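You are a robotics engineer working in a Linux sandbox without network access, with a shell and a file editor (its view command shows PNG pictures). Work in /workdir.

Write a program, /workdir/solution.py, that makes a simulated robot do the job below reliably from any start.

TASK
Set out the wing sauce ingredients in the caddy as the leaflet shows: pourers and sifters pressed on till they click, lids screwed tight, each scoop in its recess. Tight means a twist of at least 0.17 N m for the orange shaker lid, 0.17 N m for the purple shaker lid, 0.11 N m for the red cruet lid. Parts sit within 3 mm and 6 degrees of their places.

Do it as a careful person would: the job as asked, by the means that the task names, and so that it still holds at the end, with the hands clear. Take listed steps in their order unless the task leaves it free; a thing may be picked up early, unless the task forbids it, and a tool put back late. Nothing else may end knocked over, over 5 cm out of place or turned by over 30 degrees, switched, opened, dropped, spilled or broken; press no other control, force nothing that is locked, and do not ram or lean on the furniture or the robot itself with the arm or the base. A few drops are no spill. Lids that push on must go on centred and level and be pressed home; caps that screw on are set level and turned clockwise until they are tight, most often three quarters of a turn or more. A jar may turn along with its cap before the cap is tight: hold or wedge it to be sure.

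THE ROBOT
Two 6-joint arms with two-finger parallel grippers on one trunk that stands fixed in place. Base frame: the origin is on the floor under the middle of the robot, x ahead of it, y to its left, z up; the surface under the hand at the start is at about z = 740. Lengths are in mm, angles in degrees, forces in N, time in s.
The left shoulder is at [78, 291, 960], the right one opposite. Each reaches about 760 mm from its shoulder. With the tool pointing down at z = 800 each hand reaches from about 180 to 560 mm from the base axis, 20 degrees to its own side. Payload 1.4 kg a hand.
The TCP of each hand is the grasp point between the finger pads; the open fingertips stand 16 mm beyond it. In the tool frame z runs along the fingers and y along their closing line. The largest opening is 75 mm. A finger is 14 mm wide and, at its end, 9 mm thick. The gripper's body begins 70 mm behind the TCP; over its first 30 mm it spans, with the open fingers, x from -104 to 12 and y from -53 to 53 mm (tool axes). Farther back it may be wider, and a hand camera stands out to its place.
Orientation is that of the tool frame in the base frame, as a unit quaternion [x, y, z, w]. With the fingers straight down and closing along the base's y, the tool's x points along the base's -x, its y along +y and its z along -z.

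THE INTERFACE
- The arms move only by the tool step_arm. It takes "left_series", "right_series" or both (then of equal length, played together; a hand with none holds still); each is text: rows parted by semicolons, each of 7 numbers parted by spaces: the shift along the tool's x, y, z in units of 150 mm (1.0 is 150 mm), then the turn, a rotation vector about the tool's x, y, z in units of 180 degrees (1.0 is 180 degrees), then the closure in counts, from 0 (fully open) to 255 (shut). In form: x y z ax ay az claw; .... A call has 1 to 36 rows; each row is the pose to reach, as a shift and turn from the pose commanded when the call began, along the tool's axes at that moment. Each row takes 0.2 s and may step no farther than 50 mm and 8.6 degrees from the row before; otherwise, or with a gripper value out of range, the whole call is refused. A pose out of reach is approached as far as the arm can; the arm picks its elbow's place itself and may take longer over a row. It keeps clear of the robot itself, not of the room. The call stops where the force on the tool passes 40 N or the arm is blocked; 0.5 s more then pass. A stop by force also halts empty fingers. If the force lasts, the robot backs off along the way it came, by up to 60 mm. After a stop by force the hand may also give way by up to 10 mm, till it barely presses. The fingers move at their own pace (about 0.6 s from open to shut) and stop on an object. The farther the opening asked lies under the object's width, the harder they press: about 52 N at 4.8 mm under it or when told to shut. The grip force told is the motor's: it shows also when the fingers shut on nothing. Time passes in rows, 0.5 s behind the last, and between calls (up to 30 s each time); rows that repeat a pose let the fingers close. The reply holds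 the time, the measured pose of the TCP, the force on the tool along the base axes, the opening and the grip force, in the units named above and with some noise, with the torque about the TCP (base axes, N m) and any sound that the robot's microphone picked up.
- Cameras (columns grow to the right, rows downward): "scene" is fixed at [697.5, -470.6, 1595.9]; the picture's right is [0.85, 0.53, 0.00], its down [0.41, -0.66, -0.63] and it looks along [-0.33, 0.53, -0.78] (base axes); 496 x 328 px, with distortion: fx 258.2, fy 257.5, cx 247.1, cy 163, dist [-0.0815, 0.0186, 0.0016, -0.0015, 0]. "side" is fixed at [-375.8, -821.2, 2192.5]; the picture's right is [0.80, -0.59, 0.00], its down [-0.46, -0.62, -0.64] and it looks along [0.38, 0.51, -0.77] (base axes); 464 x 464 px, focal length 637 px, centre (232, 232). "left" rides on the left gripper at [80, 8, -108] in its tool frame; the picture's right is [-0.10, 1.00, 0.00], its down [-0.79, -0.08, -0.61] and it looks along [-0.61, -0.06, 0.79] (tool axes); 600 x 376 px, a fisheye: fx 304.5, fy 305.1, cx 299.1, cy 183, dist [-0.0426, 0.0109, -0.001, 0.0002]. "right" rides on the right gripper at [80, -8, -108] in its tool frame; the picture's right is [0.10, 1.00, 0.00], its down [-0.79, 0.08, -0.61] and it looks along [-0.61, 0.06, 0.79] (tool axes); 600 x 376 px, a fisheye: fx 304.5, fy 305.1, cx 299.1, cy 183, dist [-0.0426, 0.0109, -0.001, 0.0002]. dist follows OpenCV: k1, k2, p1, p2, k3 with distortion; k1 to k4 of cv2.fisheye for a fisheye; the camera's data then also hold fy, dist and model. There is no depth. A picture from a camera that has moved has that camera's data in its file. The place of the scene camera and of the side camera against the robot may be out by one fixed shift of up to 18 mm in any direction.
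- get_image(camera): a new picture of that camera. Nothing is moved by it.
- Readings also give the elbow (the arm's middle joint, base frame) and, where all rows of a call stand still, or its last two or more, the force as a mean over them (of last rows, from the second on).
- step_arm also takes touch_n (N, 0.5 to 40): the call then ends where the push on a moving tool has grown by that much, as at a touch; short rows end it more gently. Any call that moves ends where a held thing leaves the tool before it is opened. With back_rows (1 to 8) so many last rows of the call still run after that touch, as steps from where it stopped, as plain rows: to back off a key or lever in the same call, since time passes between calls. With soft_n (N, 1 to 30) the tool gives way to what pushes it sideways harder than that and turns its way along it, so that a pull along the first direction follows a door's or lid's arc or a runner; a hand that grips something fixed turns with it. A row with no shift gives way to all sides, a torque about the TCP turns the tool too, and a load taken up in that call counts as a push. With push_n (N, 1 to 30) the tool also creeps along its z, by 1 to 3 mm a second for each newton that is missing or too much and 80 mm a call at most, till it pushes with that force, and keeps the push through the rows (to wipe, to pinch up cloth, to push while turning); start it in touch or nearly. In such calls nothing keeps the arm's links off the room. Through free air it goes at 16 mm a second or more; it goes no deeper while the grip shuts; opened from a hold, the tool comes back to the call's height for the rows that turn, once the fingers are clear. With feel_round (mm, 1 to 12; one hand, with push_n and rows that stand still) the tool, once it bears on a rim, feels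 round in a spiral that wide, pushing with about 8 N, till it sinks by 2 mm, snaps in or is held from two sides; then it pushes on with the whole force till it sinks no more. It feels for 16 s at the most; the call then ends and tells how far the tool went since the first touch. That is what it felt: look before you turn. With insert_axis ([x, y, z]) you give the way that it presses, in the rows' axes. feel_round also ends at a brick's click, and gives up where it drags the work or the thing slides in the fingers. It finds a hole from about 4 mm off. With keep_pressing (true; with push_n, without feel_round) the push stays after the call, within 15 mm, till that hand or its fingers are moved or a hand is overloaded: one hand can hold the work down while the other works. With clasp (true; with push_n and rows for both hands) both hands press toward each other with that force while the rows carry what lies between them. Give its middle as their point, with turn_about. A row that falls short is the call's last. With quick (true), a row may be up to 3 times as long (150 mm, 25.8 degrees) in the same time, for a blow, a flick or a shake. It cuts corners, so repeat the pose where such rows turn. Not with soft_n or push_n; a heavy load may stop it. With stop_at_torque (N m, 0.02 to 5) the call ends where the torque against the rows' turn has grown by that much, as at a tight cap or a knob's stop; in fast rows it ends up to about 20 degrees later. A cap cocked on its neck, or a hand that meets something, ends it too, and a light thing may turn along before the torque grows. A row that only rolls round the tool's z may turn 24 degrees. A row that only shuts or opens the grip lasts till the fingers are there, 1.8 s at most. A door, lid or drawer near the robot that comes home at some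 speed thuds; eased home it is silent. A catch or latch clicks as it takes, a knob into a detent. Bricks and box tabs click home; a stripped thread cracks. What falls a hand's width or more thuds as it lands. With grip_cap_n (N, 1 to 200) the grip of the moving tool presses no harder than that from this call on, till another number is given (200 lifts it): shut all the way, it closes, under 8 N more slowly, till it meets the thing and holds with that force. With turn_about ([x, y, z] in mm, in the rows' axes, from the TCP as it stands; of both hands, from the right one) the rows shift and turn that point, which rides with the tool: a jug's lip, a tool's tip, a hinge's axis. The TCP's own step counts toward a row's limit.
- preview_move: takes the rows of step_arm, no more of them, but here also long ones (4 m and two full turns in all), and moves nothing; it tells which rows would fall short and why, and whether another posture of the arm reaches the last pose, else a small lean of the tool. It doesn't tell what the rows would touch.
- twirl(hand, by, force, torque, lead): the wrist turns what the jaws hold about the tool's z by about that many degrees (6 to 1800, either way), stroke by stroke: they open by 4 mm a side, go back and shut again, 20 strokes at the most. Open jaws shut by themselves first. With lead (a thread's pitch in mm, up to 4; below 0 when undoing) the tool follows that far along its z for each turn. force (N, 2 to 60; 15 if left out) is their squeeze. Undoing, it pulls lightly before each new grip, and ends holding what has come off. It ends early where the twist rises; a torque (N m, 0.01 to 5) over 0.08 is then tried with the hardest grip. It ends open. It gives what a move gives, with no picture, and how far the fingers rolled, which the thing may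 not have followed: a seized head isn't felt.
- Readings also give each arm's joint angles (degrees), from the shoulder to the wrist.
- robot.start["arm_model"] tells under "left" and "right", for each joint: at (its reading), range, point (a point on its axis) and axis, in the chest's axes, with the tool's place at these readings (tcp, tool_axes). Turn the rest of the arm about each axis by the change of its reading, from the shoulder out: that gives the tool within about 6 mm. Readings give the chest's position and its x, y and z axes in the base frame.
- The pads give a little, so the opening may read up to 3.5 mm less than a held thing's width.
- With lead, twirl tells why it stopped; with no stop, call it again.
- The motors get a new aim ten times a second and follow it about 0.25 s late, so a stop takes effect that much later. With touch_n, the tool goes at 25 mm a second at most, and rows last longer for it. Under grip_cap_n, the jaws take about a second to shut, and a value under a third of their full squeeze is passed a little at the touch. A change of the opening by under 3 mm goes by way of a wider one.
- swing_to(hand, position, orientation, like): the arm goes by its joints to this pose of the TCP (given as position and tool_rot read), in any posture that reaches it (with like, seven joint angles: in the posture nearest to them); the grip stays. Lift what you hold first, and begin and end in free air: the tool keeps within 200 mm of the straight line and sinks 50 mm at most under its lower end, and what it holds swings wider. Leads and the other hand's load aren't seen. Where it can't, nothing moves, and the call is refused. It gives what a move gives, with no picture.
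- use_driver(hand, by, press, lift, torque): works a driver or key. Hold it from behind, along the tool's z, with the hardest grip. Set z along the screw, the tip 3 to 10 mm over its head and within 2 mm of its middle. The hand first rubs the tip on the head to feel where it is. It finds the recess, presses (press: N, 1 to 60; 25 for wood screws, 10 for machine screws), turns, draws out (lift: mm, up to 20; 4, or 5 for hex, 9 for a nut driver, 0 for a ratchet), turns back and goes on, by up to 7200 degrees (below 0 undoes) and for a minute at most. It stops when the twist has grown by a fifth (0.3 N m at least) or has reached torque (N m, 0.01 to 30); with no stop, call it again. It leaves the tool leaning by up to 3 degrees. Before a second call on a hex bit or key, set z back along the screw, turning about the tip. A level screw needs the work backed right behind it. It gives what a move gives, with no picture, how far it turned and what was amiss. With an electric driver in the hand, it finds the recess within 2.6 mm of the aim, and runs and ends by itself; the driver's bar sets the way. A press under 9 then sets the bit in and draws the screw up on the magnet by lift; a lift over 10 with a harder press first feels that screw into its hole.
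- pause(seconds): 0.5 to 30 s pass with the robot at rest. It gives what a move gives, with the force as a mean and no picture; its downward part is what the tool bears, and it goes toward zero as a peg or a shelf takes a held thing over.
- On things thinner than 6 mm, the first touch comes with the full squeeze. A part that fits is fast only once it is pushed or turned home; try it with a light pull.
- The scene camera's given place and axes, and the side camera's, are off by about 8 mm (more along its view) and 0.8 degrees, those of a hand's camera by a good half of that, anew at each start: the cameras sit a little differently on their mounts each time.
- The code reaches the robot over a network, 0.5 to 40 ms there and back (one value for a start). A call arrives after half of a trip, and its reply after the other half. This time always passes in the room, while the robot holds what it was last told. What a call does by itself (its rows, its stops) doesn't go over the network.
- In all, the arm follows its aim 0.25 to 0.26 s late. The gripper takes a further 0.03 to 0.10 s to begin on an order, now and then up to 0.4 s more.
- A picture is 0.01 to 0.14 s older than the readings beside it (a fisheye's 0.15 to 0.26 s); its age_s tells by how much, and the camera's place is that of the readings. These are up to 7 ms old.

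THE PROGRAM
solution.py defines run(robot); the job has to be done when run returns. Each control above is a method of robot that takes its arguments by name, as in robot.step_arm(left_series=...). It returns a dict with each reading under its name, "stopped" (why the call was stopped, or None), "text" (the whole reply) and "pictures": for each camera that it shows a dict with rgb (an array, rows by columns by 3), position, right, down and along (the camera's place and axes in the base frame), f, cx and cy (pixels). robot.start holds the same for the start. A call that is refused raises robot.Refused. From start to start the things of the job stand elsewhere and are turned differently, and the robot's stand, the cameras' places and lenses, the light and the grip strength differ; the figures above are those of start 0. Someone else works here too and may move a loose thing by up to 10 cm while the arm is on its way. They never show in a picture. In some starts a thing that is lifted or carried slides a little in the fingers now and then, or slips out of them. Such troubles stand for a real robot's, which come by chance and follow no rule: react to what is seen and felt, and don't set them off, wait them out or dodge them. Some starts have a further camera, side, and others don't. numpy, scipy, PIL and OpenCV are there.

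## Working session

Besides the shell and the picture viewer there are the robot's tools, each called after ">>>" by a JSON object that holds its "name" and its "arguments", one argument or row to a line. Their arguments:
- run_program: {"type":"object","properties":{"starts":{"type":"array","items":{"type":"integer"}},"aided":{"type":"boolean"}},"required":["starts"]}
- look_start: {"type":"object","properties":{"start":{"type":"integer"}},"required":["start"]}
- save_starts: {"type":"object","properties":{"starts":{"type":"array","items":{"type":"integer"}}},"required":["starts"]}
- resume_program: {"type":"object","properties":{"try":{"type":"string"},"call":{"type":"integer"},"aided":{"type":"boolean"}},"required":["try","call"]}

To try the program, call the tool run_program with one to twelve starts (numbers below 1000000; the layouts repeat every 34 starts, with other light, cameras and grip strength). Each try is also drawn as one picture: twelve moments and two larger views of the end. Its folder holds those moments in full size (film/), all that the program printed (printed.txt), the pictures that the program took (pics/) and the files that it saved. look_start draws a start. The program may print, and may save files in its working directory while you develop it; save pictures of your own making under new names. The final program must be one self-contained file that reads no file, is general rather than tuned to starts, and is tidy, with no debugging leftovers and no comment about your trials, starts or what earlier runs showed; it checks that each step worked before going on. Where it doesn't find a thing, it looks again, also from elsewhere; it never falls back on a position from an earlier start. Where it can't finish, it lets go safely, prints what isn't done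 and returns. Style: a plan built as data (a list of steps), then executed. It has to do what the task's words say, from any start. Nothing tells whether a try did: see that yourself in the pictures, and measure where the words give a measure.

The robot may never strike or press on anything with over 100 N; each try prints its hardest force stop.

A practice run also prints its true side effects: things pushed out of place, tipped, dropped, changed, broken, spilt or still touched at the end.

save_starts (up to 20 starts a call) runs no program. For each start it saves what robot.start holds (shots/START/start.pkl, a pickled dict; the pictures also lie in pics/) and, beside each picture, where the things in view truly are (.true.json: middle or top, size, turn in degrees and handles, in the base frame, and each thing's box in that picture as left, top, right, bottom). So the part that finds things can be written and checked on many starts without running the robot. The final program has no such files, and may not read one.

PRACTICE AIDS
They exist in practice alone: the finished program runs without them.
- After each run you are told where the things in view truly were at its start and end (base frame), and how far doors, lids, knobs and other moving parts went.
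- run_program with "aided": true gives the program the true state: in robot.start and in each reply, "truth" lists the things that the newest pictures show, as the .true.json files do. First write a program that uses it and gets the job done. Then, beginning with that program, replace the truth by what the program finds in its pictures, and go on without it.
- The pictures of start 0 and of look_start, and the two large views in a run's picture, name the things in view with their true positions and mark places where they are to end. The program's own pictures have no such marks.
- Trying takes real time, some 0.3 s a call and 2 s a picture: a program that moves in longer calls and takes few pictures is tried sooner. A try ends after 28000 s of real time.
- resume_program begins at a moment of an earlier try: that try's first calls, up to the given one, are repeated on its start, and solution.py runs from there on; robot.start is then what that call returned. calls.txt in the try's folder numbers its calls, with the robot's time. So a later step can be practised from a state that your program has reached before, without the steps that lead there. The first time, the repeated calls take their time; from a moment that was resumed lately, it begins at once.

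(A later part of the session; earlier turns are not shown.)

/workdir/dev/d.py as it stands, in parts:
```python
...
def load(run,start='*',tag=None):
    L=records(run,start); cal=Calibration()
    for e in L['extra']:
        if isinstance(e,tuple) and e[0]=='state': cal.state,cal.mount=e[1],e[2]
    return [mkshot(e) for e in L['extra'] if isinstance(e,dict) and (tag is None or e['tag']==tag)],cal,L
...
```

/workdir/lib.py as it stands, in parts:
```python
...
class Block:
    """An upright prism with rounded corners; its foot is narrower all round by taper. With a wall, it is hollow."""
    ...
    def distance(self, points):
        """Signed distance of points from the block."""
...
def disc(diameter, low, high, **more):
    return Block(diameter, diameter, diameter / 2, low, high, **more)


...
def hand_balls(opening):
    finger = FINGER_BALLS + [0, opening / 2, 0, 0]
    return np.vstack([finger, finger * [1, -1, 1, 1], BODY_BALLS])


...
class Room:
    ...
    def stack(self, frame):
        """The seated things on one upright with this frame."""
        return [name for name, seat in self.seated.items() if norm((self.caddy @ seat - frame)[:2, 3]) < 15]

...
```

```bash
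cd /workdir && ./py <<'E'
from scipy.optimize import minimize
rows=pickle.load(open('/workdir/dev/robotmap.pkl','rb')); T=np.array([t for t,op in rows]); op=np.array([op for t,op in rows]); hit=op>0; op=np.abs(op)
B=np.array([hand_balls(o) for o in op]); P0=np.einsum('nij,nkj->nki',T[:,:3,:3],B[...,:3])+T[:,None,:3,3]
def res(p):
    px,pz,sr,sz,hx,hy,hz,hr,cr=p
    H=np.stack([np.stack([hx+0*op,s*(op/2+hy),hz+0*op],-1) for s in(1,-1)],1); P=np.concatenate([P0,np.einsum('nij,nkj->nki',T[:,:3,:3],H)+T[:,None,:3,3]],1)
    r=np.r_[B[0,:-1,3],cr,hr,hr]
    blocks=(Block(400,910,0,0,pz,x=px-200),disc(90,0,1700),disc(sr,0,sz,x=60,y=-300))
    return np.min([(b.distance(P)-r).min(1) for b in blocks],0)+2.5*hit
def cost(p):
    e=res(p); e=np.where(hit,e,np.minimum(e,0)); return np.where(e>0,3*e**2,0.6*np.abs(e)**1.5).mean()
p0=np.array([157,864,124,1030,-55,12,-45,18,24.])
for fix in (0,1):
  r=minimize(lambda p:cost(np.r_[p[:-1],24] if fix else p),p0,method='Powell',options=dict(maxfev=3000)); p=np.r_[r.x[:-1],24] if fix else r.x; e=res(p)[hit]; print(p.round(1),np.percentile(e,[0,5,25,50,75,95,100]))
E
```

```text
[ 167.5  866.5  142.5 1009.   -62.2    9.1  -36.2   18.9   12.6] [-29.09 -14.3   -9.03  -4.73  -1.55   2.43   6.92]
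[ 167.1  865.2  126.2 1030.   -61.3   11.   -33.1   17.5   24. ] [-32.31 -19.83 -11.25  -5.02  -1.96   2.57   8.34]
```

```bash
cd /workdir && ls && wc -l src/* dev/*.py
```

```text
build.py
dev
kin.py
lib.py
mk.sh
pics
py
runs
shots
solution.py
src
start0
tools
view
   191 src/00_geometry.py
   257 src/01_vision.py
   141 src/02_shapes.py
   111 src/02t_things.py
   150 src/03_calibration.py
   185 src/04_arm.py
   112 src/05_planning.py
   244 src/06_room.py
   204 src/07_crew.py
   126 src/08_holds.py
   298 src/09_handling.py
   129 src/10_plan.py
   113 dev/base.py
    26 dev/bundle.py
    68 dev/caddyfit.py
    34 dev/colours.py
    51 dev/d.py
    30 dev/det.py
    33 dev/errfit.py
    36 dev/errfit2.py
    48 dev/fingers.py
    33 dev/plantest.py
    12 dev/rec.py
    50 dev/sfm.py
    25 dev/sfm2.py
    56 dev/shapefit.py
    19 dev/t1.py
    23 dev/t2.py
    23 dev/x1.py
     7 dev/x10.py
    15 dev/x11.py
    27 dev/x2.py
    19 dev/x3.py
    26 dev/x4.py
     7 dev/x5.py
     6 dev/x6.py
     6 dev/x7.py
    32 dev/x8.py
    10 dev/x9.py
    31 dev/x_common.py
   106 dev/x_common_old.py
    99 dev/xf.py
  3219 total
```

```bash
cd /workdir && cat src/00_geometry.py src/01_vision.py
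```

```text
"""Sets out the wing sauce caddy as its leaflet shows.

Both arms are first calibrated against the caddy with their hand cameras. Every thing is then
found in the pictures by fitting a model of its edges, and the steps of PLAN are carried out,
each one checked and tried again where it did not work. Lengths are in mm, angles in degrees.
"""
from copy import copy
from dataclasses import dataclass, field, replace
from functools import lru_cache

import cv2
import numpy as np
from numpy.lib.stride_tricks import sliding_window_view
from scipy.fft import fft2, ifft2, next_fast_len
from scipy.optimize import linear_sum_assignment
from scipy.sparse.csgraph import dijkstra
from scipy.spatial.transform import Rotation

# ---------------------------------------------------------------------------- geometry

TABLE_Z = 740.0
UP = np.array([0.0, 0.0, 1.0])


def axis_turn(axis, angle):
    """Rotation about x (0), y (1) or z (2); takes arrays of angles too."""
    a = np.radians(angle)
    i, j = (axis + 1) % 3, (axis + 2) % 3
    rot = np.zeros(np.shape(a) + (3, 3))
    rot[..., axis, axis] = 1
    rot[..., i, i] = rot[..., j, j] = np.cos(a)
    rot[..., j, i] = np.sin(a)
    rot[..., i, j] = -np.sin(a)
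    return rot


def rx(angle):
    return axis_turn(0, angle)


def ry(angle):
    return axis_turn(1, angle)


def rz(angle):
    return axis_turn(2, angle)


def turn(vector):
    vector = np.asarray(vector, float)
    flat = Rotation.from_rotvec(np.radians(vector.reshape(-1, 3))).as_matrix()
    return flat.reshape(vector.shape[:-1] + (3, 3))


def turn_vector(rot):
    flat = Rotation.from_matrix(rot.reshape(-1, 3, 3)).as_rotvec(degrees=True)
    return flat.reshape(rot.shape[:-2] + (3,))


def pose(rot=np.eye(3), place=(0.0, 0.0, 0.0)):
    place = np.asarray(place, float)
    out = np.zeros(np.broadcast_shapes(rot.shape[:-2], place.shape[:-1]) + (4, 4))
    out[..., :3, :3], out[..., :3, 3], out[..., 3, 3] = rot, place, 1
    return out


def shift(x, y, z):
    return pose(place=(x, y, z))


def raised(frame, height):
    return shift(0, 0, height) @ frame


def rotate(rot, vector):
    return (rot @ np.asarray(vector, float)[..., None])[..., 0]


def inverse(frame):
    back = np.swapaxes(frame[..., :3, :3], -1, -2)
    return pose(back, -rotate(back, frame[..., :3, 3]))


def apply(frame, points):
    """Points (n x 3, or one) seen through a frame, or through each of many frames."""
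    points = np.asarray(points, float)
    if points.ndim == 1:
        return frame[..., :3, :3] @ points + frame[..., :3, 3]
    return points @ np.swapaxes(frame[..., :3, :3], -1, -2) + frame[..., None, :3, 3]


def twist(frame):
    return np.concatenate([frame[..., :3, 3], turn_vector(frame[..., :3, :3])], -1)


def from_twist(six):
    six = np.asarray(six, float)
    return pose(turn(six[..., 3:]), six[..., :3])


def norm(vector):
    return np.linalg.norm(vector, axis=-1)


def unit(vector):
    return vector / (norm(vector)[..., None] + 1e-12)


def wrap(angle, period=360.0):
    return (angle + period / 2) % period - period / 2


def yaw_of(frame):
    return np.degrees(np.arctan2(frame[..., 1, 0] - frame[..., 0, 1], frame[..., 0, 0] + frame[..., 1, 1]))


def lean_of(frame):
    return np.degrees(np.arccos(np.clip(frame[..., 2, 2], -1, 1)))


def upright(frame):
    return pose(rz(yaw_of(frame)), frame[..., :3, 3])


def between(start, end, count):
    """Poses on the straight way from start (left out) to end."""
    part = np.arange(1, count + 1)[:, None] / count
    swing = turn_vector(start[:3, :3].T @ end[:3, :3])
    return pose(start[:3, :3] @ turn(part * swing), start[:3, 3] + part * (end[:3, 3] - start[:3, 3]))


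# ---------------------------------------------------------------------------- kinematics

SIDE = {"left": 1.0, "right": -1.0}
DOWN = np.diag([-1.0, 1.0, -1.0])
JOINT_LOW = np.array([-148.0, -88.0, 2.0, -88.0, 2.0, -118.0])
JOINT_HIGH = np.array([173.0, 118.0, 175.0, 88.0, 178.0, 118.0])
UPPER_ARM, FOREARM, WRIST, HAND = (0, 0, 264.0), (245.0, 0, 60.0), (0, 0, -74.0), (-44.0, 0, -166.3)


def shoulder(hand):
    return np.array([60.0, 300.0 * SIDE[hand], 960.0])


def forward(hand, q):
    """Tool pose at these joint angles, and the places of shoulder, elbow and both wrist joints."""
    q, side = np.asarray(q, float), SIDE[hand]
    rot = rz(-side * q[..., 0])
    chain = [shoulder(hand) + rot @ [20.0, 0, 0]]
    for angle, link in ((q[..., 1], UPPER_ARM), (q[..., 2] - 90, FOREARM), (q[..., 3] - 90, WRIST)):
        rot = rot @ ry(angle)
        chain.append(chain[-1] + rot @ link)
    rot = rot @ rx(side * (q[..., 4] - 90)) @ rz(side * q[..., 5])
    return pose(rot @ DOWN, chain[-1] + rot @ HAND), np.stack(chain, -2)


def joints_for(hand, tool):
    """Joint angles of a tool pose with the elbow up; NaN where it is too far."""
    side = SIDE[hand]
    wrist = apply(tool, HAND) - shoulder(hand)
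    pan = np.degrees(np.arctan2(wrist[..., 1], wrist[..., 0]))
    rot = rz(-pan) @ tool[..., :3, :3] @ DOWN
    pitch = np.arctan2(rot[..., 0, 2], rot[..., 2, 2])
    out = np.hypot(wrist[..., 0], wrist[..., 1]) - 20 - WRIST[2] * np.sin(pitch)
    up = wrist[..., 2] - WRIST[2] * np.cos(pitch)
    upper, fore = UPPER_ARM[2], np.hypot(FOREARM[0], FOREARM[2])
    cosine = (out ** 2 + up ** 2 - upper ** 2 - fore ** 2) / (2 * upper * fore)
    bend = np.arccos(np.where(np.abs(cosine) <= 1, cosine, np.nan))
    lift = np.degrees(np.arctan2(out, up) - np.arctan2(fore * np.sin(bend), upper + fore * np.cos(bend)))
    elbow = np.degrees(bend + np.arctan2(FOREARM[2], FOREARM[0]))
    sideways = -np.degrees(np.arcsin(np.clip(rot[..., 1, 2], -1, 1)))
    roll = np.degrees(np.arctan2(rot[..., 1, 0], rot[..., 1, 1]))
    return np.stack([-side * pan, lift, elbow, np.degrees(pitch) + 180 - lift - elbow,
                     90 + side * sideways, side * roll], -1)


def tool_pose(place, heading, tilt):
    """The tool with a level closing line, its fingers leaning by tilt toward the heading."""
    return pose(rz(heading) @ ry(-np.asarray(tilt, float)) @ DOWN, place)


def bearing(hand, place):
    away = np.asarray(place)[..., :2] - shoulder(hand)[:2]
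    return np.degrees(np.arctan2(away[..., 1], away[..., 0]))


def nominal_mount(hand):
    """Where a hand's camera is said to be, in the tool's frame."""
    side = SIDE[hand]
    return pose(rz(5.61 * side) @ ry(-37.74) @ rz(90), (79.7, 7.8 * side, -108.3))

# ---------------------------------------------------------------------------- pictures


def sample(image, uv, mode=cv2.INTER_LINEAR):
    """Image values at the pixel places uv (... x 2); zero outside."""
    flat = np.asarray(uv, np.float32).reshape(-1, 2)
    count = len(flat)
    flat = np.concatenate([flat, np.zeros((-count % 1024 or 1024 * (count == 0), 2), np.float32)])
    values = cv2.remap(image, flat.reshape(-1, 1024, 2), None, mode)
    return values.reshape((-1,) + image.shape[2:])[:count].reshape(np.shape(uv)[:-1] + image.shape[2:])


class Shot:
    """One picture of a hand's fisheye camera."""

    def __init__(self, picture, hand, opening=75.0):
        self.hand, self.opening = hand, opening
        self.rgb = picture["rgb"].astype(np.float32)
        self.focal = np.array([picture["f"], picture["fy"]])
        self.centre = np.array([picture["cx"], picture["cy"]])
        self.dist = np.array(picture["dist"], float)
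        axes = Rotation.from_matrix(np.array([picture[k] for k in ("right", "down", "along")], float).T)
        self.camera = pose(axes.as_matrix(), picture["position"])
        self.joints = joints_for(hand, self.camera @ inverse(nominal_mount(hand)))
        rows, columns = np.indices(self.rgb.shape[:2])
        self.lit = np.hypot(columns - self.centre[0], rows - self.centre[1]) < 1.02 * self.focal[0]
        self.lit[:2] = self.lit[-2:] = self.lit[:, :2] = self.lit[:, -2:] = False
        self.clear = self.lit.astype(np.uint8)

    def project(self, points):
        """Pixels of points given in the camera's frame."""
        radius = np.hypot(points[..., 0], points[..., 1]) + 1e-9
        angle = np.arctan2(radius, points[..., 2])
        bent = angle * (1 + np.polyval(np.r_[self.dist[::-1], 0], np.minimum(angle, 1.6) ** 2))
        return points[..., :2] * (bent / radius)[..., None] * self.focal + self.centre

    def rays(self, uv):
        flat = (np.asarray(uv, float) - self.centre) / self.focal
        angle = bent = norm(flat) + 1e-9
        for _ in range(6):
            angle = bent / (1 + np.polyval(np.r_[self.dist[::-1], 0], angle ** 2))
        return np.concatenate([flat * (np.sin(angle) / bent)[..., None], np.cos(angle)[..., None]], -1)

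    def pixels(self, points):
        """Pixels of points given in the base frame."""
        return self.project((points - self.camera[:3, 3]) @ self.camera[:3, :3])

    def on_plane(self, uv, height):
        """Where the rays of these pixels meet a level plane."""
        rays = self.rays(uv) @ self.camera[:3, :3].T
        return self.camera[:3, 3] + rays * ((height - self.camera[2, 3]) / np.minimum(rays[..., 2], -1e-3))[..., None]

    def quality(self, points, cameras=None):
        """How well points on the table show, from this camera or from others like it; 1 is good."""
        cameras = self.camera if cameras is None else cameras
        seen = apply(inverse(cameras), points)
        clear = sample(cv2.erode(self.clear, np.ones((25, 25), np.uint8)), self.project(seen), cv2.INTER_NEAREST)
        return 300.0 * clear * (cameras[..., 2, 3, None] - points[:, 2]) / norm(seen) ** 2


@lru_cache(maxsize=6)
def slopes(shot, blur):
    """Colour gradients along columns and rows, as parts of the local brightness."""
    soft = cv2.GaussianBlur(shot.rgb, (0, 0), blur)
    level = cv2.GaussianBlur(cv2.transform(shot.rgb, np.full((3, 3), 1 / 3)), (0, 0), blur + 1) + 25
    return [cv2.Sobel(soft, cv2.CV_32F, dx, 1 - dx, scale=(blur + 0.6) / 8) / level for dx in (1, 0)]


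@dataclass
class Edges:
    """Sample points on a model's edges: place, direction, the way inward, colour step and weight."""
    places: np.ndarray
    along: np.ndarray
    inward: np.ndarray
    step: np.ndarray
    weight: np.ndarray

    def __getitem__(self, chosen):
        return Edges(*(column[chosen] for column in vars(self).values()))

    def __len__(self):
        return len(self.places)

    @staticmethod
    def of(places, along, inward, step=(0, 0, 0), weight=1.0):
        """A step of zero stands for any change of colour."""
        full = [np.broadcast_to(np.asarray(v, float), places.shape) for v in (along, inward, step)]
        return Edges(places, *full[:2], unit(full[2]), np.broadcast_to(weight, len(places)))

    @staticmethod
    def join(parts):
        return Edges(*(np.concatenate(columns) for columns in zip(*(vars(p).values() for p in parts))))


@dataclass
class Fit:
    """A model's pose in the camera's frame and how well the picture bears it out."""
    frame: np.ndarray
    information: np.ndarray
    support: float
    seen: float
    surprise: float


def edge_pixels(shot, edges, frame):
    """Pixels of the edge points, their inward normals and how they move with the model's twist."""
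    uv = shot.project(apply(frame, edges.places))
    tangent = shot.project(apply(frame, edges.places + 0.01 * edges.along)) - uv
    inward = shot.project(apply(frame, edges.places + 0.01 * edges.inward)) - uv
    normal = unit(tangent[:, ::-1] * [1, -1])
    normal *= np.where((normal * inward).sum(1) < 0, -1, 1)[:, None]
    moved = shot.project(apply(frame @ from_twist(0.01 * np.eye(6)), edges.places))
    return uv, normal, (moved - uv).transpose(1, 2, 0) / 0.01


def edge_strength(shot, blur, uv, normal, step):
    """How strongly the picture shows each edge (last but one axis of uv) at these pixels."""
    by_column, by_row = (sample(slope, uv) for slope in slopes(shot, blur))
    nx, ny = normal[:, :1].astype(np.float32), normal[:, 1:].astype(np.float32)
    across, along = by_column * nx + by_row * ny, by_row * nx - by_column * ny
    size = np.sqrt(np.einsum("...k,...k->...", across, across))
    strength = np.where(step.any(1), np.einsum("...nk,nk->...n", across, step.astype(np.float32)), size)
    return np.maximum(strength - 0.5 * np.sqrt(np.einsum("...k,...k->...", along, along)), 0)


def nearest_edges(shot, uv, normal, step, reach):
    """Offsets along the normals to the best edge within reach, and the strengths there."""
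    offsets = np.arange(-reach - 0.5, reach + 0.51, 0.5)
    strength = edge_strength(shot, 0.7, uv + offsets[:, None, None] * normal, normal, step)
    before, here, after = strength[:-2], strength[1:-1], strength[2:]
    peak = (here >= before) & (here > after)
    merit = peak * here / (here + EDGE_STRENGTH) * np.exp(-0.7 * (offsets[1:-1, None] / reach) ** 2)
    best, index = merit.argmax(0), np.arange(len(uv))
    found = merit[best, index] > 0
    offsets = offsets[1:-1][best]
    low, middle, high = edge_strength(shot, 0.7, uv + (offsets + [[-1], [0], [1]])[..., None] * normal, normal, step)
    fine = np.clip(0.5 * (low - high) / np.minimum(low - 2 * middle + high, -1e-6), -0.5, 0.5)
    return offsets + fine, here[best, index] * found


EDGE_STRENGTH = 0.06


def search(shot, edges, frame, root, rng):
    """The twist, within the spread whose root is given, that lays the edges best on the picture's."""
    edges = edges[::1 + len(edges) // 160]
    uv, normal, motion = edge_pixels(shot, edges, frame)
    motion = (motion @ root).astype(np.float32)
    across = np.einsum("nd,ndk->nk", normal, motion)
    if np.sqrt((across ** 2).sum(1).mean()) < 0.7:
        return np.zeros(6)
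    mean, spread, best = np.zeros(6), 1.2 * np.eye(6), np.zeros(6)
    for count in (1500, 700, 500, 400, 300):
        pixels = np.sqrt(((across @ spread) ** 2).sum(1).mean())
        blur = 0.7 if pixels < 3 else 1.5 if pixels < 9 else 2.5
        tries = np.vstack([best, mean + rng.standard_normal((count, 6)) @ spread.T]).astype(np.float32)
        at = (tries @ motion.reshape(-1, 6).T).reshape(len(tries), -1, 2) + uv.astype(np.float32)
        strength = edge_strength(shot, blur, at, normal, edges.step)
        shown = np.where(sample(shot.clear, at, cv2.INTER_NEAREST), strength / (strength + EDGE_STRENGTH), 0.25)
        merit = shown @ edges.weight / edges.weight.sum() - 0.004 * (tries ** 2).sum(1)
        order = np.argsort(-merit)[:count // 25]
        best, mean = tries[order[0]], tries[order[:6]].mean(0)
        spread = np.linalg.cholesky(np.cov(tries[order].T) + 0.1 * spread @ spread.T)
        if pixels < 0.8:
            break
    return root @ best


def locate(shot, model, frame, sigma, hidden=None):
    """Fits a model, expected at frame (camera's frame) within sigma, to the edges in a picture.

    sigma holds six deviations (shift and turn in the model's axes) or their covariance. model
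    gives its edges as seen from an eye; hidden tells which points (camera's frame) are covered.
    """
    covariance = np.diag(np.square(sigma)) if np.ndim(sigma) == 1 else sigma
    prior, root, expected = np.linalg.inv(covariance), np.linalg.cholesky(covariance), frame

    def in_view(at):
        edges = model(inverse(at)[:3, 3])
        points = apply(at, edges.places)
        clear = sample(shot.clear, shot.project(points), cv2.INTER_NEAREST) > 0
        if hidden is not None:
            clear &= ~hidden(points)
        return edges[clear], edges.weight[clear].sum() / max(edges.weight.sum(), 1e-9)

    for stage, reach in enumerate((None, 2.5, 2.0, 1.5, 1.5)):
        edges, seen = in_view(frame)
        if len(edges) < 10:
            return Fit(expected, np.zeros((6, 6)), 0.0, 0.0, 0.0)
        if reach is None:
            frame = frame @ from_twist(search(shot, edges, frame, root, np.random.default_rng(stage)))
            continue
        uv, normal, motion = edge_pixels(shot, edges, frame)
        slope = np.einsum("nd,ndk->nk", normal, motion)
        offset, strength = nearest_edges(shot, uv, normal, edges.step, reach)
        trust = strength / (strength + EDGE_STRENGTH)
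        away, change = twist(inverse(expected) @ frame), np.zeros(6)
        for scale in (reach / 2, 0.7, 0.5, 0.5):
            weight = 2.0 * edges.weight * trust ** 2 / (1 + ((offset - slope @ change) / scale) ** 2)
            information = slope.T @ (slope * weight[:, None])
            change = np.linalg.solve(information + prior, slope.T @ (weight * offset) - prior @ away)
        frame = frame @ from_twist(change)
    agrees = np.minimum(2 * trust, 1) * np.exp(-0.5 * ((offset - slope @ change) / 0.8) ** 2)
    away = twist(inverse(expected) @ frame)
    return Fit(frame, information, float(agrees @ edges.weight / edges.weight.sum()), float(seen),
               float(np.sqrt(away @ prior @ away)))


class Grid:
    """A level raster over the table; its rows go with x, its columns with y."""

    def __init__(self, low, high, pitch):
        self.low, self.pitch = np.array(low, float), pitch
        self.shape = tuple(next_fast_len(int(size)) * 4 for size in np.ceil((high - self.low) / pitch / 4))
        self.xy = self.low + pitch * np.stack(np.indices(self.shape), -1)

    def view(self, shot, height):
        """The picture as it lies on the plane at this height, and where it shows that plane."""
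        coarse = self.xy[::4, ::4] + 1.5 * self.pitch
        uv = shot.pixels(np.concatenate([coarse, np.full(coarse.shape[:2] + (1,), height)], -1))
        uv = cv2.resize(uv.astype(np.float32), self.shape[::-1])
        return cv2.remap(shot.rgb, uv, None, cv2.INTER_LINEAR), cv2.remap(shot.clear, uv, None, cv2.INTER_NEAREST)

    def peaks(self, score, apart, count):
        """Cells of the highest scores, each the best within some distance."""
        size = 2 * int(apart / self.pitch) + 1
        cells = np.argwhere((score >= cv2.dilate(score, np.ones((size, size), np.uint8))) & (score > 0))
        return [tuple(cell) for cell in cells[np.argsort(-score[tuple(cells.T)])[:count]]]


def edge_field(colours, clear, blur):
    """Edges as complex numbers: twice their direction, and a size that saturates."""
    soft, total = cv2.GaussianBlur(colours, (0, 0), 0.7), np.ones((1, 3))
    level = cv2.GaussianBlur(cv2.transform(colours, total / 3), (0, 0), 2) + 25
    down, across = cv2.Sobel(soft, cv2.CV_32F, 0, 1), cv2.Sobel(soft, cv2.CV_32F, 1, 0)
    real, imaginary = cv2.transform(down * down - across * across, total), cv2.transform(2 * down * across, total)
    scale = cv2.erode(clear, np.ones((5, 5), np.uint8)) / (np.hypot(real, imaginary) + (8 * EDGE_STRENGTH * level) ** 2)
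    return cv2.GaussianBlur(real * scale, (0, 0), blur) + 1j * cv2.GaussianBlur(imaginary * scale, (0, 0), blur)


def sweep(shot, edges, grid, height, yaws, blur, count, favour=1.0):
    """The likeliest (score, frame) for a model of level edges that stands on a plane."""
    levels = np.unique(edges.places[:, 2])
    spectra = [fft2(edge_field(*grid.view(shot, height + level), blur)) for level in levels]
    scores = []
    for yaw in yaws:
        cells = np.round(edges.places @ rz(yaw).T / grid.pitch).astype(int)[:, :2] % grid.shape
        inward = edges.inward @ rz(yaw).T
        phase, total = edges.weight * (inward[:, 0] + 1j * inward[:, 1]) ** 2, 0
        for level, spectrum in zip(levels, spectra):
            pattern, chosen = np.zeros(grid.shape, np.complex64), edges.places[:, 2] == level
            np.add.at(pattern, tuple(cells[chosen].T), phase[chosen])
            total = total + spectrum * fft2(pattern).conj()
        scores.append(ifft2(total).real / edges.weight.sum())
    score, turned = np.max(scores, 0) * favour, np.argmax(scores, 0)
    return [(score[cell], pose(rz(yaws[turned[cell]]), np.r_[grid.xy[cell], height]))
            for cell in grid.peaks(score, 12, count)]
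```

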